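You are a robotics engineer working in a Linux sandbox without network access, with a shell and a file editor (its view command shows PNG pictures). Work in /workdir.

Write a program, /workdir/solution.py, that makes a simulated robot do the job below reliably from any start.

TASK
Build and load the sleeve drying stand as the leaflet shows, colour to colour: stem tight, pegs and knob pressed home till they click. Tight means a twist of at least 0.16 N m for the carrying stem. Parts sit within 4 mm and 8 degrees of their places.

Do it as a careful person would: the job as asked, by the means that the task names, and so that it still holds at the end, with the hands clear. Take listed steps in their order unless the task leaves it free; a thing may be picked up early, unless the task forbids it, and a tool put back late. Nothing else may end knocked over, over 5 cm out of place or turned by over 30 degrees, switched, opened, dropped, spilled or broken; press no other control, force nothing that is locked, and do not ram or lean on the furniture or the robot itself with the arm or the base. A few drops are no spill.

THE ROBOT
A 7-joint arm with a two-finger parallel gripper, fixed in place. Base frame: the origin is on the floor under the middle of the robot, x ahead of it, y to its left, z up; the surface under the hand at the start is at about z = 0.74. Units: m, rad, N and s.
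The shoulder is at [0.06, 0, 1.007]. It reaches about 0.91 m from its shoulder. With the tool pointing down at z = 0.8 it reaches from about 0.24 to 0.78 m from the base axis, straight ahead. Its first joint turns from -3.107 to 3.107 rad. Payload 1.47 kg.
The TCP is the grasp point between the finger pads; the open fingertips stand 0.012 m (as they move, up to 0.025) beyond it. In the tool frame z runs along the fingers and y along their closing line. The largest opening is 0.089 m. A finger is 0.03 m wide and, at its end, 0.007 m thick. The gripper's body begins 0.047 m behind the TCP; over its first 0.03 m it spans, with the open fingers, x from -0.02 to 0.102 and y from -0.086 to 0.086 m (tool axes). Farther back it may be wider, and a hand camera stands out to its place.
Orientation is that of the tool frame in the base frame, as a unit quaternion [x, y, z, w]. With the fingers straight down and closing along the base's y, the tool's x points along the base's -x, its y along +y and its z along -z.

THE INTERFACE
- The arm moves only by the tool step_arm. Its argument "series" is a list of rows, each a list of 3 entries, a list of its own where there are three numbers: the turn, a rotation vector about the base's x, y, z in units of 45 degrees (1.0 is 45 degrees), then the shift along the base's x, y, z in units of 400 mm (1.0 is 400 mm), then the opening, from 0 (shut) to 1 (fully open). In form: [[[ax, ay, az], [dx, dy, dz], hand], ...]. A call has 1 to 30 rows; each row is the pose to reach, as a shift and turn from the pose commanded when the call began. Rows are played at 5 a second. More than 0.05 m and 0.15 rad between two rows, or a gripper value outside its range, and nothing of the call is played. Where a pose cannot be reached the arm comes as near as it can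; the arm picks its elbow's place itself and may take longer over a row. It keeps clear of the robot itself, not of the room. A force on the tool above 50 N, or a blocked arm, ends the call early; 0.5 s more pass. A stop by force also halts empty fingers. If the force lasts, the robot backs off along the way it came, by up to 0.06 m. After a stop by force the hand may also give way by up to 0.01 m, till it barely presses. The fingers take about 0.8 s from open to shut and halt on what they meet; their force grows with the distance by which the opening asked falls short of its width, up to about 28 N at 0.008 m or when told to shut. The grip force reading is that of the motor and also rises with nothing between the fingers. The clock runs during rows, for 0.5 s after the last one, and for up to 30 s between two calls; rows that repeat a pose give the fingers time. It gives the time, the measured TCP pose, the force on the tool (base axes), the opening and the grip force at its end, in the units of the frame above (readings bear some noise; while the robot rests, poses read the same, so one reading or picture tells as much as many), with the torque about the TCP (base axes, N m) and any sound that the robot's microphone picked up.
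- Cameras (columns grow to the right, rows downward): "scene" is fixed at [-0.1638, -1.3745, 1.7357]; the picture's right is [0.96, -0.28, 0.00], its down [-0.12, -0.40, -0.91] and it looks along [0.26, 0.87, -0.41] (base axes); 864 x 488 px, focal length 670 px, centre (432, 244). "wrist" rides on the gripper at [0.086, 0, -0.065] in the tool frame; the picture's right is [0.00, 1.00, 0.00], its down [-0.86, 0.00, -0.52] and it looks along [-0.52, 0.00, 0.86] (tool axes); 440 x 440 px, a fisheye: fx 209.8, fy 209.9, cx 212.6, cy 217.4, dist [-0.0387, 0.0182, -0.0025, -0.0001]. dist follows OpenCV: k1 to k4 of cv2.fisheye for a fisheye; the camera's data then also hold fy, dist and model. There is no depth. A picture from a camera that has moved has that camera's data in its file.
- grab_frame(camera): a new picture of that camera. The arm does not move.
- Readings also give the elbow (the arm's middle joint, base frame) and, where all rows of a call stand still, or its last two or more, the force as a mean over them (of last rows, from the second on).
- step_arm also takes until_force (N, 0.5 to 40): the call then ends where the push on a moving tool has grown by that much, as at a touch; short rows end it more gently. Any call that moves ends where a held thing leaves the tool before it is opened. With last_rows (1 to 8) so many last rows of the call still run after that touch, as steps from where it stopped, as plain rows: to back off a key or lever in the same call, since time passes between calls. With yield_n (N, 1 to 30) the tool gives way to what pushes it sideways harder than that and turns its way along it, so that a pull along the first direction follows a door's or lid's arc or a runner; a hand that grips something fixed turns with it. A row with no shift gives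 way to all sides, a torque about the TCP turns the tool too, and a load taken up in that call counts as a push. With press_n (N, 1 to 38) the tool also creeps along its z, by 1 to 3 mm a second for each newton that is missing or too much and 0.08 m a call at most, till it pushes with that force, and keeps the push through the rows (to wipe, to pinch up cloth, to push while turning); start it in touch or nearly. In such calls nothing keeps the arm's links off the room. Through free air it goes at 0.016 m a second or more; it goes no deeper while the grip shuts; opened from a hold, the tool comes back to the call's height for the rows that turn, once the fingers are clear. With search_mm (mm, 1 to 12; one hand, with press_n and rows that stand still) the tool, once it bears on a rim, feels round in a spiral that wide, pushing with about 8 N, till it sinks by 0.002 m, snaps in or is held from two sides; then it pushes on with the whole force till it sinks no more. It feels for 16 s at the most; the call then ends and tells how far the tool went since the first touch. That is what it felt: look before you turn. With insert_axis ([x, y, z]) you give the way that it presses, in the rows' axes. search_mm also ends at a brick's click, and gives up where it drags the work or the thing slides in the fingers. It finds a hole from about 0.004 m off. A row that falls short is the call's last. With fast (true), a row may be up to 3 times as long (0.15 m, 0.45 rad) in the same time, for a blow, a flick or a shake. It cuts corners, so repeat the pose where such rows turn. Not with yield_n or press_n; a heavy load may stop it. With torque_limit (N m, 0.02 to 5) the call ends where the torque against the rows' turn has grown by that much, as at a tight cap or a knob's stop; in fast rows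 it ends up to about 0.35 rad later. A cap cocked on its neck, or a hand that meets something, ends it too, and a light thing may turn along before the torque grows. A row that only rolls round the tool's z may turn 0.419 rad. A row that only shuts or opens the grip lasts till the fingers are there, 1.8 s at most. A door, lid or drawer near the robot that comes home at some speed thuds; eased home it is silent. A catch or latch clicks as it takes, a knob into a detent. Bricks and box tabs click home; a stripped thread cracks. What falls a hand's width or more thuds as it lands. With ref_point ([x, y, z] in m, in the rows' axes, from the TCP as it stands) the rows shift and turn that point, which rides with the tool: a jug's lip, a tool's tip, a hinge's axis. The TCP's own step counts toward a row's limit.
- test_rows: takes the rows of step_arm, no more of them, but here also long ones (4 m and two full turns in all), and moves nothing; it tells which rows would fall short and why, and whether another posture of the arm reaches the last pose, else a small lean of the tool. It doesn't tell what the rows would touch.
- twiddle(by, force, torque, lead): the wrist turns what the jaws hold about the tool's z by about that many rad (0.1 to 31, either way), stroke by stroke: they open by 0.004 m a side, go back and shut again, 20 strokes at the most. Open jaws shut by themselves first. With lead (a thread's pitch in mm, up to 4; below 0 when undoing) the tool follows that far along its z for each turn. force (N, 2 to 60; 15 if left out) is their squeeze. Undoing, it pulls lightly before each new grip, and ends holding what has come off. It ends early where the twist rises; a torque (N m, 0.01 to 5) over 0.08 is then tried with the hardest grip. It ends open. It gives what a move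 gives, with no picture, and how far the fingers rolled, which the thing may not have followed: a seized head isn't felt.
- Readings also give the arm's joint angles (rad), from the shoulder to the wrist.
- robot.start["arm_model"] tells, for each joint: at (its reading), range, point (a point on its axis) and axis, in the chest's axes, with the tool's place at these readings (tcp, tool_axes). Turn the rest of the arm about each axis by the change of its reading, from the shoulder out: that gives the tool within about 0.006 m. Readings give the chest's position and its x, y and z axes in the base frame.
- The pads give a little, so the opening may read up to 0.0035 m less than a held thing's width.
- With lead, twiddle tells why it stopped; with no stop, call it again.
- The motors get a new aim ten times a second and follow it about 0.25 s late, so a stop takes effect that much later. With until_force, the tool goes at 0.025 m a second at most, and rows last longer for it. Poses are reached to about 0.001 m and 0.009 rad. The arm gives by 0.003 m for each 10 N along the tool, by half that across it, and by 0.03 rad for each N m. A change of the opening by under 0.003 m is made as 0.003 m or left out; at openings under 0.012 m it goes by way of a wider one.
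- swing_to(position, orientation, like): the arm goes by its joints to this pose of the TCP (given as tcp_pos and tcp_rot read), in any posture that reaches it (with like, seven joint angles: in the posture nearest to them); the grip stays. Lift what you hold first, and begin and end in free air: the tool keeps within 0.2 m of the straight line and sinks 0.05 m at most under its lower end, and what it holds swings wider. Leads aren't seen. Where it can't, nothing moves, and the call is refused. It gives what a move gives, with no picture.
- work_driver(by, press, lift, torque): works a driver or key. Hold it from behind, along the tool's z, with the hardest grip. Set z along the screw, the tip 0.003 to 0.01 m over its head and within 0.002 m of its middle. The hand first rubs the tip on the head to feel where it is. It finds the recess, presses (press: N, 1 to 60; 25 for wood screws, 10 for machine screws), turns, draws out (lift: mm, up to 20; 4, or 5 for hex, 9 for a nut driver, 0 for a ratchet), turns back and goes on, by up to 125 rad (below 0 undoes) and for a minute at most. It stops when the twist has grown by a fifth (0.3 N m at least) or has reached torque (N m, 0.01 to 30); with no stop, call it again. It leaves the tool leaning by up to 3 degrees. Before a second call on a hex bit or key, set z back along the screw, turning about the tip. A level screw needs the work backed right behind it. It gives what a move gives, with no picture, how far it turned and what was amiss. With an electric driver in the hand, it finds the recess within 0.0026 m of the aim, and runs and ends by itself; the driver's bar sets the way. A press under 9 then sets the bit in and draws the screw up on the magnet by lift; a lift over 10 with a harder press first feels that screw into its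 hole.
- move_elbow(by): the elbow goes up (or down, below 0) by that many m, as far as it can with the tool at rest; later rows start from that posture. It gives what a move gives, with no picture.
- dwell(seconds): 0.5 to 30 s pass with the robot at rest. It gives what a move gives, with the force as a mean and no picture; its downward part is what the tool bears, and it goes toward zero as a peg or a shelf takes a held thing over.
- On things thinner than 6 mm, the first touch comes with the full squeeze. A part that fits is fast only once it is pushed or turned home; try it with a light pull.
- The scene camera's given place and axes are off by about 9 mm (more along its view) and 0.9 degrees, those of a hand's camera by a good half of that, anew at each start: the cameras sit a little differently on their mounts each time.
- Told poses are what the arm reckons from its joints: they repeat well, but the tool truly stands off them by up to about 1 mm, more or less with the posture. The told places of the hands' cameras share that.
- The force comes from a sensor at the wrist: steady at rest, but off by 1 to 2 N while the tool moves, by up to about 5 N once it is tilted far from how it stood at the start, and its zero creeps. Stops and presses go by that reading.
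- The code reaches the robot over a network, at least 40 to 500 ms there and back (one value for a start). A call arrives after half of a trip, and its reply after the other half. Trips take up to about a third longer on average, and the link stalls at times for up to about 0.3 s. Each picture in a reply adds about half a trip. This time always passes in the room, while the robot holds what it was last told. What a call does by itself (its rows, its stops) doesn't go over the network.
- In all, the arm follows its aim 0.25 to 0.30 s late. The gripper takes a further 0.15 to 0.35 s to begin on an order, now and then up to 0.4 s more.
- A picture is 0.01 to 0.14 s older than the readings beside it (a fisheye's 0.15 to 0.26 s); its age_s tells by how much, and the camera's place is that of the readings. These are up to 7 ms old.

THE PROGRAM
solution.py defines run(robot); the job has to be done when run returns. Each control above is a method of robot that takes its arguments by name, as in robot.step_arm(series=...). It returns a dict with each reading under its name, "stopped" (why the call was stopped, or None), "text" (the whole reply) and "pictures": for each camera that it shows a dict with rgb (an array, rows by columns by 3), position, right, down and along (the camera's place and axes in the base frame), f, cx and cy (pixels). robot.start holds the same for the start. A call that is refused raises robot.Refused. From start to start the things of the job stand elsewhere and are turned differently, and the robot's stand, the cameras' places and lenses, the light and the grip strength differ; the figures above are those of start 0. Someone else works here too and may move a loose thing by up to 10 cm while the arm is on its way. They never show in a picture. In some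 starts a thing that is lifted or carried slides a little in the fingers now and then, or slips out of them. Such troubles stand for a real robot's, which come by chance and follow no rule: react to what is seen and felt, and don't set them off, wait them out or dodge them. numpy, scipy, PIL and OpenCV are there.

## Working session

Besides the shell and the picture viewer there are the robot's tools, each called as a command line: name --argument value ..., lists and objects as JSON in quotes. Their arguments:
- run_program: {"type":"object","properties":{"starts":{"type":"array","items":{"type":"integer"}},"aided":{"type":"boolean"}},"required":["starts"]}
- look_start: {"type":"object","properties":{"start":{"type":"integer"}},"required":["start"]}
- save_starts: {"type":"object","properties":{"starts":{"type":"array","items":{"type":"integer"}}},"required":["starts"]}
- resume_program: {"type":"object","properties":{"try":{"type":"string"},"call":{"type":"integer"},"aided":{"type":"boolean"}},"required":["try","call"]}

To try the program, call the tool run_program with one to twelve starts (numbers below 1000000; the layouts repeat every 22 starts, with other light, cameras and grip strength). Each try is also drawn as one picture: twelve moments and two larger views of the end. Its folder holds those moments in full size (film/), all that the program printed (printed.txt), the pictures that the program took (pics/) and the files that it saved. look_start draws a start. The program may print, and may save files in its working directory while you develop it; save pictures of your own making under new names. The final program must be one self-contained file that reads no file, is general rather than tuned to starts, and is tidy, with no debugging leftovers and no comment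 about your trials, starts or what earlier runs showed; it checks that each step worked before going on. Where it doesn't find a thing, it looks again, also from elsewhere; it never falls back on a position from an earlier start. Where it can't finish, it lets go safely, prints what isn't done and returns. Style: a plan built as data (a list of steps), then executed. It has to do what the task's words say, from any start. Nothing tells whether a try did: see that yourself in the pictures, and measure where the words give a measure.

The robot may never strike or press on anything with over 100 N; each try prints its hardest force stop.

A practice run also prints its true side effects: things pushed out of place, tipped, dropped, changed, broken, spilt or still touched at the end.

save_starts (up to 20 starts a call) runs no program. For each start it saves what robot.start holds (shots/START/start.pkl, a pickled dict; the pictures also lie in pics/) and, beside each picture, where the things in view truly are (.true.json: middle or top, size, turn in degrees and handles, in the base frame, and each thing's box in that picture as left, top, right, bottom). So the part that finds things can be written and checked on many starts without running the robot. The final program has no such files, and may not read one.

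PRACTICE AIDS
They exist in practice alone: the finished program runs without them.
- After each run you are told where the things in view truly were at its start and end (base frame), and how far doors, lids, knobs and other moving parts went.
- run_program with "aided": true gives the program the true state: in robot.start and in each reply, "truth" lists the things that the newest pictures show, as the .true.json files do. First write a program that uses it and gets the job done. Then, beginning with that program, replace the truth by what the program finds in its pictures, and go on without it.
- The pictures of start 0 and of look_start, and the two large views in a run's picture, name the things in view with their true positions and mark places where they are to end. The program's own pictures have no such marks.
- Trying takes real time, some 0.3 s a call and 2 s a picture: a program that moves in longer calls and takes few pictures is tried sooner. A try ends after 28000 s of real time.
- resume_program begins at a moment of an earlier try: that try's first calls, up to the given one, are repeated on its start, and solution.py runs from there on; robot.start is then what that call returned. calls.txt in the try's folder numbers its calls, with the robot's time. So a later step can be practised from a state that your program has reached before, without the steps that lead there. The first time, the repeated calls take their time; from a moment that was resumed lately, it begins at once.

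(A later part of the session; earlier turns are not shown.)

run_program --starts '[220,221,222,223,224,225,226,227,228,229,230,231]'

```text
start 220: the program ran to its end; ended at 1057 s after 537 calls; force stops 0; side effects: none; picture: runs/025_start220/film.png
truly, at the start (base frame, m): drain plate middle [0.655, 0.39, 0.759], turned -90.0 degrees; pink drip collar middle [0.475, 0.242, 0.754], turned -15.0 degrees; pink washed sleeve middle [0.501, -0.207, 0.8], turned 60.0 degrees; blue drip collar middle [0.388, 0.489, 0.75], turned -112.0 degrees; blue washed sleeve middle [0.791, 0.008, 0.786], turned -15.0 degrees; yellow drip collar middle [0.418, 0.053, 0.754], turned -24.0 degrees; yellow washed sleeve middle [0.407, -0.221, 0.799], turned -104.0 degrees; green drip collar middle [0.43, 0.358, 0.754], turned -136.0 degrees; green washed sleeve middle [0.704, -0.054, 0.799], turned -122.0 degrees; carrying stem middle [0.685, -0.22, 0.807], turned -90.0 degrees; red knob middle [0.485, 0.01, 0.764], turned 144.0 degrees; drying peg middle [0.545, 0.465, 0.806], turned -90.0 degrees; drying peg middle [0.545, 0.407, 0.806], turned -90.0 degrees; drying peg middle [0.545, 0.349, 0.806], turned -90.0 degrees; drying peg middle [0.545, 0.291, 0.806], turned -90.0 degrees; drying stand work board middle [0.57, 0.12, 0.754], turned -90.0 degrees
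truly, at the end (base frame, m): drain plate middle [0.599, 0.12, 0.781], turned -90.0 degrees; pink drip collar middle [0.564, 0.178, 0.781], turned -171.0 degrees; pink washed sleeve middle [0.565, 0.179, 0.836], turned 131.0 degrees; blue drip collar middle [0.565, 0.062, 0.781], turned 128.0 degrees; blue washed sleeve middle [0.564, 0.063, 0.836], turned -6.0 degrees; yellow washed sleeve middle [0.638, 0.177, 0.836], turned -59.0 degrees; green drip collar middle [0.636, 0.061, 0.781], turned -111.0 degrees; green washed sleeve middle [0.636, 0.061, 0.836], turned -92.0 degrees; carrying stem middle [0.6, 0.12, 0.846], turned -25.0 degrees; red knob middle [0.6, 0.12, 0.907], turned 122.0 degrees; drying peg middle [0.564, 0.062, 0.815], turned -91.0 degrees; drying stand foot middle [0.6, 0.12, 0.776], turned -90.0 degrees; drying stand work board middle [0.57, 0.12, 0.754], turned -90.0 degrees; drying stand leaflet middle [0.904, 0.105, 0.873], turned -90.0 degrees; green touch-up pot middle [0.797, 0.39, 0.775], turned -90.0 degrees
plate: the plate is not where it was
The stand is built and loaded.

start 221: the program ran to its end; ended at 1084 s after 573 calls; force stops 0; side effects: none; picture: runs/025_start221/film.png
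truly, at the start (base frame, m): drain plate middle [0.513, 0.522, 0.759], turned 15.0 degrees; pink drip collar middle [0.328, 0.189, 0.754], turned -79.0 degrees; pink washed sleeve middle [0.352, -0.164, 0.799], turned -124.0 degrees; blue drip collar middle [0.349, 0.411, 0.754], turned -109.0 degrees; blue washed sleeve middle [0.563, 0.008, 0.799], turned -79.0 degrees; yellow drip collar middle [0.555, 0.226, 0.754], turned -89.0 degrees; yellow washed sleeve middle [0.48, -0.08, 0.799], turned 107.0 degrees; green drip collar middle [0.235, 0.416, 0.75], turned 83.0 degrees; green washed sleeve middle [0.272, 0.01, 0.799], turned 72.0 degrees; carrying stem middle [0.535, -0.17, 0.807], turned -90.0 degrees; red knob middle [0.522, 0.336, 0.764], turned -38.0 degrees; drying peg middle [0.395, 0.515, 0.806], turned -90.0 degrees; drying peg middle [0.395, 0.457, 0.806], turned -90.0 degrees; drying peg middle [0.395, 0.399, 0.806], turned -90.0 degrees; drying peg middle [0.395, 0.341, 0.806], turned -90.0 degrees; drying stand foot middle [0.45, 0.17, 0.776], turned -90.0 degrees
truly, at the end (base frame, m): drain plate middle [0.45, 0.17, 0.781], turned -90.0 degrees; pink drip collar middle [0.413, 0.228, 0.781], turned 115.0 degrees; pink washed sleeve middle [0.414, 0.227, 0.836], turned -79.0 degrees; blue drip collar middle [0.414, 0.111, 0.781], turned -26.0 degrees; blue washed sleeve middle [0.415, 0.113, 0.836], turned -4.0 degrees; yellow washed sleeve middle [0.486, 0.229, 0.836], turned 112.0 degrees; green drip collar middle [0.486, 0.112, 0.781], turned 32.0 degrees; green washed sleeve middle [0.486, 0.113, 0.836], turned 57.0 degrees; carrying stem middle [0.45, 0.17, 0.846], turned -10.0 degrees; red knob middle [0.45, 0.17, 0.907], turned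 -84.0 degrees; drying peg middle [0.414, 0.112, 0.815], turned -151.0 degrees; drying stand foot middle [0.45, 0.17, 0.776], turned -90.0 degrees; drying stand work board middle [0.42, 0.17, 0.754], turned -90.0 degrees; drying stand leaflet middle [0.731, 0.099, 0.873], turned -93.0 degrees; green touch-up pot middle [0.647, 0.44, 0.775], turned -90.0 degrees
peg at the pink mark: the peg left the fingers
sleeve at the yellow mark: the yellow sleeve left the fingers
The stand is built and loaded.

start 222: the program ran to its end; ended at 1044 s after 463 calls; force stops 0; side effects: none; picture: runs/025_start222/film.png
truly, at the start (base frame, m): drain plate middle [0.684, 0.426, 0.759], turned -80.0 degrees; pink drip collar middle [0.406, 0.286, 0.754], turned -78.0 degrees; pink washed sleeve middle [0.478, -0.276, 0.799], turned -100.0 degrees; blue drip collar middle [0.508, 0.481, 0.754], turned 89.0 degrees; blue washed sleeve middle [0.607, -0.061, 0.799], turned -117.0 degrees; yellow drip collar middle [0.478, 0.262, 0.754], turned -20.0 degrees; yellow washed sleeve middle [0.577, -0.246, 0.799], turned -96.0 degrees; green washed sleeve middle [0.439, -0.059, 0.799], turned -28.0 degrees; carrying stem middle [0.685, -0.22, 0.807], turned -90.0 degrees; red knob middle [0.469, 0.087, 0.764], turned -105.0 degrees; drying peg middle [0.545, 0.465, 0.806], turned -90.0 degrees; drying peg middle [0.545, 0.407, 0.806], turned -90.0 degrees; drying peg middle [0.545, 0.349, 0.806], turned -90.0 degrees; drying peg middle [0.545, 0.291, 0.806], turned -90.0 degrees
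truly, at the end (base frame, m): drain plate middle [0.599, 0.119, 0.781], turned -90.0 degrees; pink drip collar middle [0.564, 0.178, 0.781], turned -120.0 degrees; pink washed sleeve middle [0.565, 0.178, 0.836], turned -40.0 degrees; blue drip collar middle [0.564, 0.062, 0.781], turned 20.0 degrees; blue washed sleeve middle [0.563, 0.064, 0.836], turned 169.0 degrees; yellow washed sleeve middle [0.635, 0.177, 0.836], turned -95.0 degrees; green drip collar middle [0.636, 0.062, 0.781], turned -121.0 degrees; green washed sleeve middle [0.636, 0.063, 0.836], turned -27.0 degrees; carrying stem middle [0.6, 0.12, 0.846], turned -66.0 degrees; red knob middle [0.6, 0.12, 0.907], turned -135.0 degrees; drying peg middle [0.564, 0.062, 0.815], turned 90.0 degrees; drying stand foot middle [0.6, 0.12, 0.776], turned -90.0 degrees; drying stand work board middle [0.57, 0.12, 0.754], turned -90.0 degrees; drying stand leaflet middle [0.91, 0.081, 0.873], turned -94.0 degrees; green touch-up pot middle [0.797, 0.39, 0.775], turned -90.0 degrees
The stand is built and loaded.

start 223: the program ran to its end; ended at 930 s after 512 calls; force stops 0; side effects: none; picture: runs/025_start223/film.png
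truly, at the start (base frame, m): drain plate middle [0.555, 0.34, 0.759], turned -90.0 degrees; pink drip collar middle [0.344, 0.232, 0.754], turned -90.0 degrees; pink washed sleeve middle [0.487, -0.284, 0.799], turned -141.0 degrees; blue drip collar middle [0.381, 0.396, 0.754], turned 149.0 degrees; blue washed sleeve middle [0.494, -0.1, 0.799], turned 130.0 degrees; yellow drip collar middle [0.323, 0.097, 0.754], turned 44.0 degrees; yellow washed sleeve middle [0.311, -0.206, 0.799], turned 78.0 degrees; green drip collar middle [0.351, 0.48, 0.751], turned -178.0 degrees; green washed sleeve middle [0.691, -0.037, 0.786], turned -137.0 degrees; carrying stem middle [0.585, -0.27, 0.807], turned -90.0 degrees; red knob middle [0.372, -0.043, 0.764], turned -147.0 degrees; drying peg middle [0.445, 0.415, 0.806], turned -90.0 degrees; drying peg middle [0.445, 0.357, 0.806], turned -90.0 degrees; drying peg middle [0.445, 0.299, 0.806], turned -90.0 degrees; drying peg middle [0.445, 0.241, 0.806], turned -90.0 degrees; drying stand foot middle [0.5, 0.07, 0.776], turned -90.0 degrees
truly, at the end (base frame, m): drain plate middle [0.498, 0.069, 0.781], turned -89.0 degrees; pink drip collar middle [0.461, 0.126, 0.781], turned -123.0 degrees; pink washed sleeve middle [0.463, 0.125, 0.836], turned -66.0 degrees; blue drip collar middle [0.464, 0.01, 0.781], turned -159.0 degrees; blue washed sleeve middle [0.464, 0.011, 0.836], turned -139.0 degrees; yellow drip collar middle [0.534, 0.128, 0.781], turned -108.0 degrees; yellow washed sleeve middle [0.533, 0.128, 0.836], turned 95.0 degrees; green drip collar middle [0.535, 0.012, 0.781], turned -168.0 degrees; green washed sleeve middle [0.536, 0.01, 0.836], turned -25.0 degrees; carrying stem middle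 [0.498, 0.068, 0.846], turned -24.0 degrees; red knob middle [0.498, 0.068, 0.907], turned -97.0 degrees; drying peg middle [0.463, 0.01, 0.815], turned -104.0 degrees; drying stand foot middle [0.498, 0.068, 0.776], turned -89.0 degrees; drying stand work board middle [0.47, 0.07, 0.754], turned -90.0 degrees; drying stand leaflet middle [0.803, -0.003, 0.873], turned -88.0 degrees; green touch-up pot middle [0.697, 0.34, 0.775], turned -90.0 degrees
The stand is built and loaded.

start 224: the program ran to its end; ended at 934 s after 488 calls; force stops 0; side effects: none; picture: runs/025_start224/film.png
truly, at the start (base frame, m): drain plate middle [0.677, 0.411, 0.759], turned -84.0 degrees; pink drip collar middle [0.722, 0.208, 0.754], turned -175.0 degrees; pink washed sleeve middle [0.701, -0.306, 0.759], turned 178.0 degrees; blue drip collar middle [0.442, 0.406, 0.754], turned 119.0 degrees; blue washed sleeve middle [0.607, 0.009, 0.799], turned 148.0 degrees; yellow drip collar middle [0.42, 0.225, 0.754], turned -63.0 degrees; yellow washed sleeve middle [0.444, -0.1, 0.799], turned 29.0 degrees; green drip collar middle [0.397, 0.509, 0.753], turned -51.0 degrees; green washed sleeve middle [0.7, -0.009, 0.799], turned -47.0 degrees; carrying stem middle [0.685, -0.17, 0.807], turned -90.0 degrees; red knob middle [0.444, 0.165, 0.764], turned 164.0 degrees; drying peg middle [0.545, 0.515, 0.806], turned -90.0 degrees; drying peg middle [0.545, 0.457, 0.806], turned -90.0 degrees; drying peg middle [0.545, 0.399, 0.806], turned -90.0 degrees; drying peg middle [0.545, 0.341, 0.806], turned -90.0 degrees; drying stand work board middle [0.57, 0.17, 0.754], turned -90.0 degrees
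truly, at the end (base frame, m): drain plate middle [0.599, 0.169, 0.781], turned -91.0 degrees; pink drip collar middle [0.564, 0.228, 0.781], turned 42.0 degrees; pink washed sleeve middle [0.566, 0.228, 0.836], turned 13.0 degrees; blue drip collar middle [0.564, 0.112, 0.781], turned 128.0 degrees; blue washed sleeve middle [0.565, 0.113, 0.836], turned 163.0 degrees; yellow washed sleeve middle [0.636, 0.228, 0.836], turned 89.0 degrees; green drip collar middle [0.635, 0.112, 0.781], turned -71.0 degrees; green washed sleeve middle [0.636, 0.113, 0.836], turned -91.0 degrees; carrying stem middle [0.6, 0.17, 0.846], turned -75.0 degrees; red knob middle [0.6, 0.17, 0.907], turned 120.0 degrees; drying peg middle [0.564, 0.112, 0.815], turned -90.0 degrees; drying stand foot middle [0.6, 0.17, 0.776], turned -90.0 degrees; drying stand work board middle [0.57, 0.17, 0.754], turned -90.0 degrees; drying stand leaflet middle [0.87, 0.16, 0.873], turned -89.0 degrees; green touch-up pot middle [0.797, 0.44, 0.775], turned -90.0 degrees
The stand is built and loaded.

start 225: the program ran to its end; ended at 1065 s after 544 calls; force stops 0; side effects: none; picture: runs/025_start225/film.png
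truly, at the start (base frame, m): drain plate middle [0.564, 0.391, 0.759], turned -77.0 degrees; pink drip collar middle [0.336, 0.095, 0.754], turned 0.0 degrees; pink washed sleeve middle [0.5, -0.172, 0.799], turned -107.0 degrees; blue drip collar middle [0.285, 0.304, 0.75], turned 161.0 degrees; blue washed sleeve middle [0.301, -0.005, 0.799], turned -28.0 degrees; yellow drip collar middle [0.556, 0.232, 0.754], turned -53.0 degrees; yellow washed sleeve middle [0.433, -0.244, 0.799], turned -159.0 degrees; green drip collar middle [0.356, 0.478, 0.751], turned 166.0 degrees; green washed sleeve middle [0.638, -0.09, 0.799], turned 162.0 degrees; carrying stem middle [0.585, -0.27, 0.807], turned -90.0 degrees; red knob middle [0.609, 0.072, 0.764], turned -80.0 degrees; drying peg middle [0.445, 0.415, 0.806], turned -90.0 degrees; drying peg middle [0.445, 0.357, 0.806], turned -90.0 degrees; drying peg middle [0.445, 0.299, 0.806], turned -90.0 degrees; drying peg middle [0.445, 0.241, 0.806], turned -90.0 degrees; drying stand foot middle [0.5, 0.07, 0.776], turned -90.0 degrees
truly, at the end (base frame, m): drain plate middle [0.5, 0.07, 0.781], turned -90.0 degrees; pink drip collar middle [0.463, 0.127, 0.781], turned -159.0 degrees; pink washed sleeve middle [0.465, 0.129, 0.836], turned -32.0 degrees; blue drip collar middle [0.464, 0.013, 0.781], turned 35.0 degrees; blue washed sleeve middle [0.465, 0.013, 0.836], turned -134.0 degrees; yellow washed sleeve middle [0.537, 0.127, 0.836], turned -144.0 degrees; green drip collar middle [0.536, 0.012, 0.781], turned -86.0 degrees; green washed sleeve middle [0.537, 0.012, 0.836], turned -168.0 degrees; carrying stem middle [0.5, 0.07, 0.846], turned -69.0 degrees; red knob middle [0.5, 0.07, 0.907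], turned -64.0 degrees; drying peg middle [0.464, 0.012, 0.815], turned -150.0 degrees; drying stand foot middle [0.5, 0.07, 0.776], turned -90.0 degrees; drying stand work board middle [0.47, 0.07, 0.754], turned -90.0 degrees; drying stand leaflet middle [0.809, 0.059, 0.873], turned -92.0 degrees; green touch-up pot middle [0.697, 0.34, 0.775], turned -90.0 degrees
collar at the green mark: the green collar is not where it was
The stand is built and loaded.

start 226: the program ran to its end; ended at 1188 s after 541 calls; force stops 0; side effects: none; picture: runs/025_start226/film.png
truly, at the start (base frame, m): drain plate middle [0.642, 0.481, 0.759], turned -90.0 degrees; pink drip collar middle [0.429, 0.226, 0.754], turned -180.0 degrees; pink washed sleeve middle [0.517, -0.252, 0.759], turned 0.0 degrees; blue drip collar middle [0.385, 0.59, 0.754], turned 78.0 degrees; blue washed sleeve middle [0.595, 0.05, 0.802], turned -90.0 degrees; yellow drip collar middle [0.674, 0.117, 0.754], turned 133.0 degrees; yellow washed sleeve middle [0.58, -0.126, 0.799], turned -37.0 degrees; green drip collar middle [0.45, 0.597, 0.754], turned -123.0 degrees; green washed sleeve middle [0.53, 0.066, 0.799], turned -117.0 degrees; carrying stem middle [0.635, -0.12, 0.807], turned -90.0 degrees; red knob middle [0.385, 0.327, 0.764], turned -5.0 degrees; drying peg middle [0.495, 0.565, 0.806], turned -90.0 degrees; drying peg middle [0.495, 0.507, 0.806], turned -90.0 degrees; drying peg middle [0.495, 0.449, 0.806], turned -90.0 degrees; drying peg middle [0.495, 0.391, 0.806], turned -90.0 degrees; drying stand work board middle [0.52, 0.22, 0.754], turned -90.0 degrees
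truly, at the end (base frame, m): drain plate middle [0.551, 0.219, 0.781], turned -90.0 degrees; pink drip collar middle [0.514, 0.278, 0.781], turned 9.0 degrees; pink washed sleeve middle [0.514, 0.28, 0.836], turned -159.0 degrees; blue drip collar middle [0.514, 0.161, 0.781], turned 63.0 degrees; blue washed sleeve middle [0.516, 0.163, 0.836], turned -76.0 degrees; yellow washed sleeve middle [0.587, 0.278, 0.836], turned 37.0 degrees; green drip collar middle [0.586, 0.162, 0.781], turned 20.0 degrees; green washed sleeve middle [0.587, 0.163, 0.836], turned -57.0 degrees; carrying stem middle [0.55, 0.22, 0.846], turned -25.0 degrees; red knob middle [0.55, 0.22, 0.907], turned -19.0 degrees; drying peg middle [0.514, 0.162, 0.815], turned -90.0 degrees; drying stand foot middle [0.55, 0.22, 0.776], turned -90.0 degrees; drying stand work board middle [0.52, 0.22, 0.754], turned -90.0 degrees; drying stand leaflet middle [0.853, 0.151, 0.873], turned -95.0 degrees; green touch-up pot middle [0.747, 0.49, 0.775], turned -90.0 degrees
knob: the fingers did not close on the knob as expected
The stand is built and loaded.

start 227: the program ran to its end; ended at 988 s after 489 calls; force stops 0; side effects: none; picture: runs/025_start227/film.png
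truly, at the start (base frame, m): drain plate middle [0.548, 0.541, 0.759], turned 84.0 degrees; pink drip collar middle [0.48, 0.38, 0.754], turned 125.0 degrees; pink washed sleeve middle [0.264, -0.118, 0.799], turned -92.0 degrees; blue drip collar middle [0.309, 0.504, 0.754], turned -27.0 degrees; blue washed sleeve middle [0.405, 0.031, 0.799], turned -139.0 degrees; yellow drip collar middle [0.572, 0.29, 0.754], turned 136.0 degrees; yellow washed sleeve middle [0.26, -0.039, 0.799], turned -43.0 degrees; green drip collar middle [0.365, 0.626, 0.752], turned 163.0 degrees; green washed sleeve middle [0.32, 0.041, 0.799], turned -6.0 degrees; carrying stem middle [0.535, -0.12, 0.807], turned -90.0 degrees; red knob middle [0.291, 0.314, 0.764], turned 155.0 degrees; drying peg middle [0.395, 0.565, 0.806], turned -90.0 degrees; drying peg middle [0.395, 0.507, 0.806], turned -90.0 degrees; drying peg middle [0.395, 0.449, 0.806], turned -90.0 degrees; drying peg middle [0.395, 0.391, 0.806], turned -90.0 degrees; drying stand foot middle [0.45, 0.22, 0.776], turned -90.0 degrees
truly, at the end (base frame, m): drain plate middle [0.451, 0.22, 0.781], turned 90.0 degrees; pink drip collar middle [0.414, 0.278, 0.781], turned 152.0 degrees; pink washed sleeve middle [0.414, 0.277, 0.836], turned 27.0 degrees; blue washed sleeve middle [0.414, 0.162, 0.836], turned -79.0 degrees; yellow washed sleeve middle [0.486, 0.278, 0.836], turned -44.0 degrees; green drip collar middle [0.485, 0.161, 0.781], turned 157.0 degrees; green washed sleeve middle [0.485, 0.162, 0.836], turned 24.0 degrees; carrying stem middle [0.45, 0.22, 0.846], turned -10.0 degrees; red knob middle [0.45, 0.22, 0.907], turned 156.0 degrees; drying peg middle [0.414, 0.162, 0.815], turned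 -150.0 degrees; drying stand foot middle [0.45, 0.22, 0.776], turned -90.0 degrees; drying stand work board middle [0.42, 0.22, 0.754], turned -90.0 degrees; drying stand leaflet middle [0.783, 0.215, 0.873], turned -91.0 degrees; green touch-up pot middle [0.647, 0.49, 0.775], turned -90.0 degrees
The stand is built and loaded.

start 228: the program ran to its end; ended at 895 s after 461 calls; force stops 0; side effects: none; picture: runs/025_start228/film.png
truly, at the start (base frame, m): drain plate middle [0.611, 0.371, 0.759], turned -119.0 degrees; pink drip collar middle [0.358, 0.217, 0.754], turned -137.0 degrees; pink washed sleeve middle [0.546, -0.234, 0.799], turned -173.0 degrees; blue drip collar middle [0.448, 0.388, 0.754], turned -110.0 degrees; blue washed sleeve middle [0.488, -0.031, 0.799], turned 157.0 degrees; yellow drip collar middle [0.423, -0.008, 0.754], turned 74.0 degrees; yellow washed sleeve middle [0.393, -0.143, 0.799], turned 31.0 degrees; green drip collar middle [0.366, 0.525, 0.752], turned -138.0 degrees; green washed sleeve middle [0.676, -0.013, 0.799], turned -72.0 degrees; carrying stem middle [0.635, -0.22, 0.807], turned -90.0 degrees; red knob middle [0.382, 0.096, 0.764], turned 51.0 degrees; drying peg middle [0.495, 0.465, 0.806], turned -90.0 degrees; drying peg middle [0.495, 0.407, 0.806], turned -90.0 degrees; drying peg middle [0.495, 0.349, 0.806], turned -90.0 degrees; drying peg middle [0.495, 0.291, 0.806], turned -90.0 degrees
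truly, at the end (base frame, m): drain plate middle [0.55, 0.12, 0.781], turned -90.0 degrees; pink drip collar middle [0.514, 0.178, 0.781], turned 133.0 degrees; pink washed sleeve middle [0.515, 0.178, 0.836], turned -173.0 degrees; blue drip collar middle [0.514, 0.061, 0.781], turned -83.0 degrees; blue washed sleeve middle [0.514, 0.063, 0.836], turned -128.0 degrees; yellow drip collar middle [0.586, 0.178, 0.781], turned -14.0 degrees; yellow washed sleeve middle [0.585, 0.177, 0.836], turned 45.0 degrees; green drip collar middle [0.586, 0.061, 0.781], turned -136.0 degrees; green washed sleeve middle [0.586, 0.063, 0.836], turned -117.0 degrees; carrying stem middle [0.55, 0.12, 0.846], turned -57.0 degrees; red knob middle [0.55, 0.12, 0.907], turned 8.0 degrees; drying peg middle [0.514, 0.062, 0.815], turned -126.0 degrees; drying stand foot middle [0.55, 0.12, 0.776], turned -90.0 degrees; drying stand work board middle [0.52, 0.12, 0.754], turned -90.0 degrees; drying stand leaflet middle [0.855, 0.061, 0.873], turned -85.0 degrees; green touch-up pot middle [0.747, 0.39, 0.775], turned -90.0 degrees
The stand is built and loaded.

start 229: the program ran to its end; ended at 900 s after 476 calls; force stops 0; side effects: none; picture: runs/025_start229/film.png
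truly, at the start (base frame, m): drain plate middle [0.561, 0.305, 0.759], turned -60.0 degrees; pink drip collar middle [0.379, 0.132, 0.754], turned 94.0 degrees; pink washed sleeve middle [0.638, -0.258, 0.799], turned -104.0 degrees; blue drip collar middle [0.308, 0.435, 0.754], turned 42.0 degrees; blue washed sleeve middle [0.684, 0.014, 0.787], turned -27.0 degrees; yellow drip collar middle [0.352, 0.039, 0.754], turned -123.0 degrees; yellow washed sleeve middle [0.554, -0.17, 0.799], turned 14.0 degrees; green drip collar middle [0.296, 0.328, 0.752], turned 39.0 degrees; green washed sleeve middle [0.32, -0.089, 0.799], turned -116.0 degrees; carrying stem middle [0.585, -0.27, 0.807], turned -90.0 degrees; red knob middle [0.39, -0.036, 0.764], turned 146.0 degrees; drying peg middle [0.445, 0.415, 0.806], turned -90.0 degrees; drying peg middle [0.445, 0.357, 0.806], turned -90.0 degrees; drying peg middle [0.445, 0.299, 0.806], turned -90.0 degrees; drying peg middle [0.445, 0.241, 0.806], turned -90.0 degrees; drying stand foot middle [0.5, 0.07, 0.776], turned -90.0 degrees
truly, at the end (base frame, m): drain plate middle [0.5, 0.07, 0.781], turned -90.0 degrees; pink drip collar middle [0.464, 0.128, 0.781], turned 56.0 degrees; pink washed sleeve middle [0.464, 0.128, 0.836], turned -59.0 degrees; blue drip collar middle [0.463, 0.012, 0.781], turned 110.0 degrees; blue washed sleeve middle [0.462, 0.011, 0.836], turned 9.0 degrees; yellow drip collar middle [0.536, 0.128, 0.781], turned 91.0 degrees; yellow washed sleeve middle [0.536, 0.126, 0.836], turned 15.0 degrees; green drip collar middle [0.535, 0.012, 0.781], turned -13.0 degrees; green washed sleeve middle [0.537, 0.012, 0.836], turned -55.0 degrees; carrying stem middle [0.5, 0.07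, 0.846], turned -29.0 degrees; red knob middle [0.5, 0.07, 0.907], turned -169.0 degrees; drying peg middle [0.463, 0.012, 0.815], turned -150.0 degrees; drying stand foot middle [0.5, 0.07, 0.776], turned -90.0 degrees; drying stand work board middle [0.47, 0.07, 0.754], turned -90.0 degrees; drying stand leaflet middle [0.795, 0.065, 0.873], turned -92.0 degrees; green touch-up pot middle [0.697, 0.34, 0.775], turned -90.0 degrees
The stand is built and loaded.

start 230: the program ran to its end; ended at 968 s after 497 calls; force stops 0; side effects: none; picture: runs/025_start230/film.png
truly, at the start (base frame, m): drain plate middle [0.592, 0.516, 0.759], turned 98.0 degrees; pink drip collar middle [0.355, 0.33, 0.754], turned -90.0 degrees; pink washed sleeve middle [0.587, -0.056, 0.799], turned 97.0 degrees; blue drip collar middle [0.339, 0.537, 0.754], turned -146.0 degrees; blue washed sleeve middle [0.483, -0.012, 0.799], turned -175.0 degrees; yellow drip collar middle [0.382, 0.076, 0.754], turned -65.0 degrees; yellow washed sleeve middle [0.595, -0.251, 0.79], turned 166.0 degrees; green drip collar middle [0.324, 0.466, 0.754], turned -115.0 degrees; green washed sleeve middle [0.635, 0.122, 0.799], turned 103.0 degrees; carrying stem middle [0.585, -0.17, 0.807], turned -90.0 degrees; red knob middle [0.365, 0.164, 0.764], turned 113.0 degrees; drying peg middle [0.445, 0.515, 0.806], turned -90.0 degrees; drying peg middle [0.445, 0.457, 0.806], turned -90.0 degrees; drying peg middle [0.445, 0.399, 0.806], turned -90.0 degrees; drying peg middle [0.445, 0.341, 0.806], turned -90.0 degrees; drying stand foot middle [0.5, 0.17, 0.776], turned -90.0 degrees
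truly, at the end (base frame, m): drain plate middle [0.5, 0.17, 0.781], turned 89.0 degrees; pink drip collar middle [0.463, 0.228, 0.781], turned 120.0 degrees; pink washed sleeve middle [0.465, 0.229, 0.836], turned 172.0 degrees; blue drip collar middle [0.464, 0.112, 0.781], turned -105.0 degrees; blue washed sleeve middle [0.464, 0.114, 0.836], turned 95.0 degrees; yellow drip collar middle [0.536, 0.228, 0.781], turned -141.0 degrees; yellow washed sleeve middle [0.536, 0.228, 0.836], turned -179.0 degrees; green drip collar middle [0.537, 0.112, 0.781], turned 31.0 degrees; green washed sleeve middle [0.537, 0.113, 0.836], turned 163.0 degrees; carrying stem middle [0.5, 0.17, 0.846], turned -86.0 degrees; red knob middle [0.5, 0.17, 0.907], turned 163.0 degrees; drying peg middle [0.464, 0.112, 0.815], turned 106.0 degrees; drying stand foot middle [0.5, 0.17, 0.776], turned -90.0 degrees; drying stand work board middle [0.47, 0.17, 0.754], turned -90.0 degrees; drying stand leaflet middle [0.803, 0.162, 0.873], turned -85.0 degrees; green touch-up pot middle [0.697, 0.44, 0.775], turned -90.0 degrees
knob: the knob is not where it was
The stand is built and loaded.

start 231: the program ran to its end; ended at 1032 s after 548 calls; force stops 0; side effects: none; picture: runs/025_start231/film.png
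truly, at the start (base frame, m): drain plate middle [0.662, 0.45, 0.759], turned 84.0 degrees; pink drip collar middle [0.438, 0.235, 0.754], turned 130.0 degrees; pink washed sleeve middle [0.608, -0.108, 0.799], turned 114.0 degrees; blue drip collar middle [0.496, 0.532, 0.754], turned 115.0 degrees; blue washed sleeve middle [0.404, 0.083, 0.799], turned 1.0 degrees; yellow drip collar middle [0.479, 0.375, 0.754], turned 96.0 degrees; yellow washed sleeve middle [0.732, -0.26, 0.759], turned -175.0 degrees; green drip collar middle [0.396, 0.6, 0.752], turned -151.0 degrees; green washed sleeve middle [0.735, 0.212, 0.799], turned -55.0 degrees; carrying stem middle [0.685, -0.12, 0.807], turned -90.0 degrees; red knob middle [0.42, 0.381, 0.764], turned 35.0 degrees; drying peg middle [0.545, 0.565, 0.806], turned -90.0 degrees; drying peg middle [0.545, 0.507, 0.806], turned -90.0 degrees; drying peg middle [0.545, 0.449, 0.806], turned -90.0 degrees; drying peg middle [0.545, 0.391, 0.806], turned -90.0 degrees; drying stand work board middle [0.57, 0.22, 0.754], turned -90.0 degrees
truly, at the end (base frame, m): drain plate middle [0.6, 0.219, 0.781], turned 90.0 degrees; pink drip collar middle [0.564, 0.278, 0.781], turned 69.0 degrees; pink washed sleeve middle [0.566, 0.277, 0.836], turned -156.0 degrees; blue drip collar middle [0.565, 0.162, 0.781], turned 122.0 degrees; blue washed sleeve middle [0.566, 0.163, 0.836], turned 32.0 degrees; yellow washed sleeve middle [0.635, 0.278, 0.836], turned -42.0 degrees; green drip collar middle [0.637, 0.162, 0.781], turned 165.0 degrees; green washed sleeve middle [0.636, 0.162, 0.836], turned -25.0 degrees; carrying stem middle [0.6, 0.22, 0.846], turned -55.0 degrees; red knob middle [0.6, 0.22, 0.907],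 turned 19.0 degrees; drying stand foot middle [0.6, 0.22, 0.776], turned -90.0 degrees; drying stand work board middle [0.57, 0.22, 0.754], turned -90.0 degrees; drying stand leaflet middle [0.924, 0.164, 0.873], turned -87.0 degrees; green touch-up pot middle [0.797, 0.49, 0.775], turned -90.0 degrees
knob: the knob is not where it was
The stand is built and loaded.
```

```bash
cd /workdir && md5sum solution.py && ls runs/025_start220 runs/025_start220/film && head -5 runs/025_start220/calls.txt && grep -n -i "twiddle\|click\|snap" runs/025_start220/calls.txt | head -20; cat runs/025_start220/printed.txt | head
```

```text
cae216f491d13b56068a3437470f9cfe  solution.py
runs/025_start220:
calls.txt
film
film.png
pics
printed.txt
solution.py

runs/025_start220/film:
00_0s.png
01_23s.png
02_62s.png
03_114s.png
04_155s.png
05_193s.png
06_356s.png
07_440s.png
08_546s.png
09_674s.png
10_926s.png
11_1057s.png
1 6.0 s swing_to
2 7.4 s dwell
3 7.7 s grab_frame
4 10.2 s swing_to
5 11.4 s dwell
127:127 289.6 s twiddle
128:128 332.6 s twiddle
129:129 355.7 s twiddle
plate: the plate is not where it was
The stand is built and loaded.
```

View /workdir/runs/025_start221/film.png

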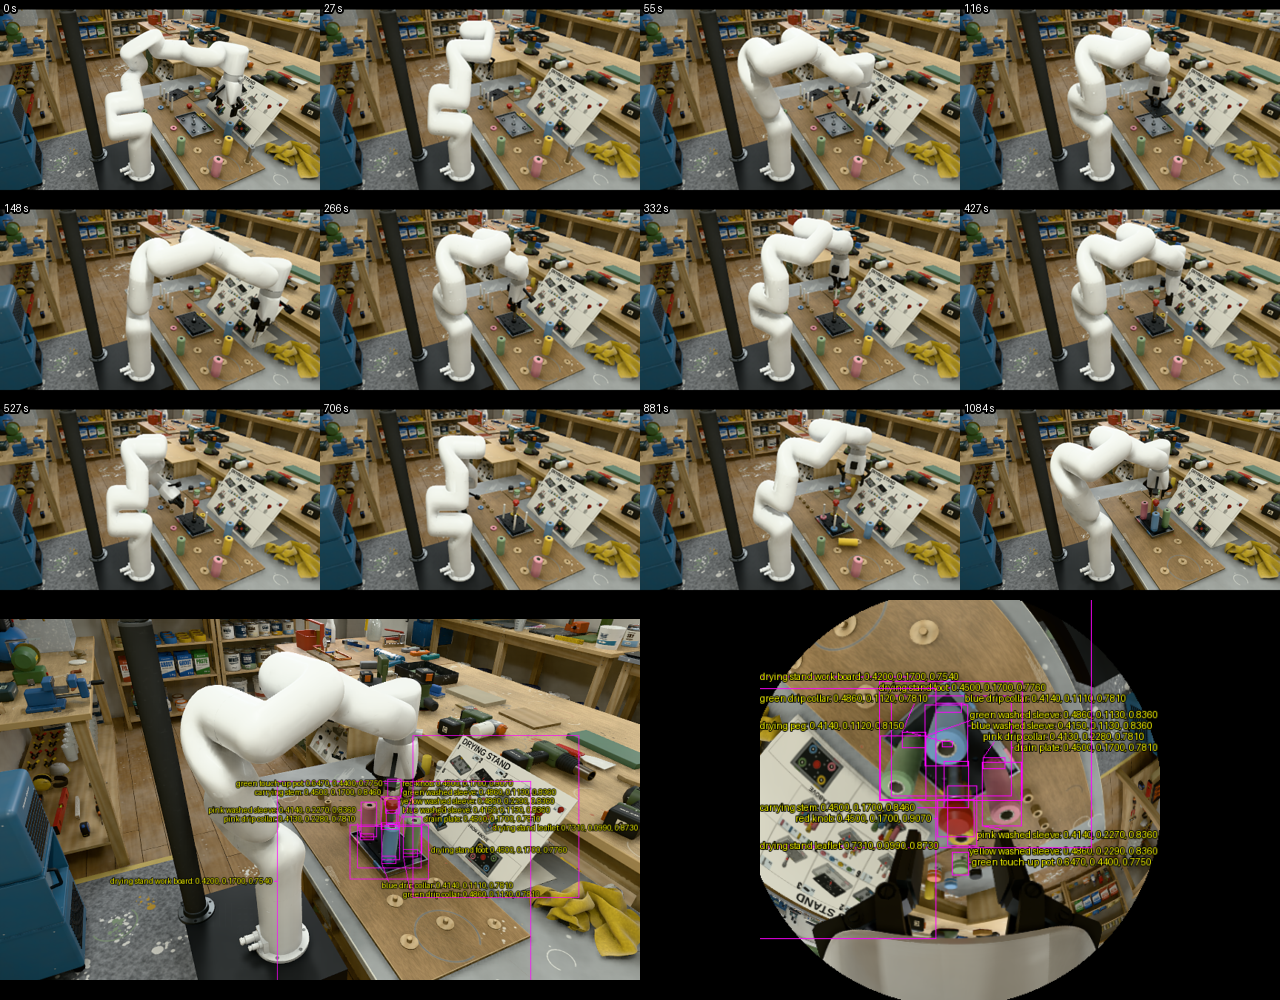

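```bash
cd /workdir && python3 - <<'E'
import glob, cv2, numpy as np
tiles=[]
for s in range(220,232):
    p=sorted(glob.glob(f'runs/025_start{s}/pics/*wrist.png'), key=lambda f:int(f.split('/')[-1].split('_')[0]))
    for f in (p[-4],p[-3]):
        im=cv2.resize(cv2.imread(f)[50:290,100:330],(310,324),interpolation=cv2.INTER_CUBIC)
        cv2.putText(im,str(s),(4,20),0,0.7,(255,255,255),2); tiles.append(im)
cv2.imwrite('v/end025.png',np.vstack([np.hstack(tiles[k:k+6]) for k in range(0,24,6)]))
E
for s in $(seq 220 231); do echo $s $(grep -c twiddle runs/025_start$s/calls.txt) $(cmp runs/025_start$s/solution.py solution.py && echo same); done; grep -n "#" solution.py | cut -c1-150
```

```text
220 3 same
221 3 same
222 3 same
223 3 same
224 3 same
225 3 same
226 3 same
227 3 same
228 3 same
229 3 same
230 3 same
231 3 same
35:# ------------------------------------------------------------------------------- geometry
169:# ------------------------------------------------------------------------------- the robot
173:GAZE = np.array([-np.sin(20 * DEG), 0, np.cos(20 * DEG)])    # middle of the wrist camera's free view
260:        self.aim = self.tool    # the pose last commanded; rows count from it
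334:# ------------------------------------------------------------------------------- pictures
422:# Colours as ranges of: redness, log(red / green); warmth, log(green / blue);
423:# light, log(brightness / the board's); and depth, green - blue.
434:    "shine": dict(redness=(-0.05, 0.17), warmth=(-0.06, 0.24), light=(-0.5, 9)),     # along lying steel
547:# ------------------------------------------------------------------------------- shapes
585:    drums: tuple = ()       # (radius, from, to) in mm of the round walls on its axis
648:# ------------------------------------------------------------------------------- measuring
776:    tumbles = random.normal(0, 2, (600 * (shape is KNOB), 3))      # a blob gives no hint of its axis
844:# ------------------------------------------------------------------------------- the things on the table
851:    width: float        # across the grip
852:    zone: tuple         # the stretch of its axis where it is gripped
853:    seat: float         # when it is home
854:    rest: float         # when it is put on, before it is screwed or pressed
855:    entry: float        # where it begins to engage
856:    slide: float = 0    # how far above its rest it may be let go
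875:    frame: np.ndarray = None    # None while it is not known where it is
878:    studied: bool = False       # measured from close by
880:    fast: bool = False          # clicked home or screwed tight
881:    turned: float = 0           # how far it has been screwed on
1092:        if self.plate.mounted:      # nothing fits under it
1104:        if part.colour in GREYS:    # much else is grey, above all beyond the board
1134:        if part.shape is STEM and part.last_seen is not None:   # on the stud, upright or leaning, it hardly stands out
1198:# ------------------------------------------------------------------------------- planning
1200:STAND_OFF = 0.055       # from a grip back to where the camera checks it
1201:HOVER = 0.025           # between a held part and its entry while the camera checks both
1202:MARGINS = (6 * MM, 3.5 * MM)    # between each open finger and the part
1428:# ------------------------------------------------------------------------------- the job
1433:    socket: str = None      # the colour of the foot's mark where the part goes; None for the middle
1440:# The leaflet's stages in their order. Within a stage the order is free.
1450:# Views of the whole bench: the place looked at, from the board's middle; bearing and slant in degrees.
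1455:# Tries at putting a part on: the aim's offset along the tool's x, and the width of the search, in mm.
1466:        self.held = self.in_hand = None     # the part in the fingers, and its frame in the tool's
1469:    # ---- moving
1525:    # ---- looking
1626:    # ---- handling
1744:        self.placed = {}        # the part that sits at each step's seat
1768:    # ---- putting on
1861:    # ---- fastening
1919:    # ---- checking
1925:        if part.shape is PLATE:     # its dark underside hardly shows, so it seems to sit high
1939:    # ---- the steps
```

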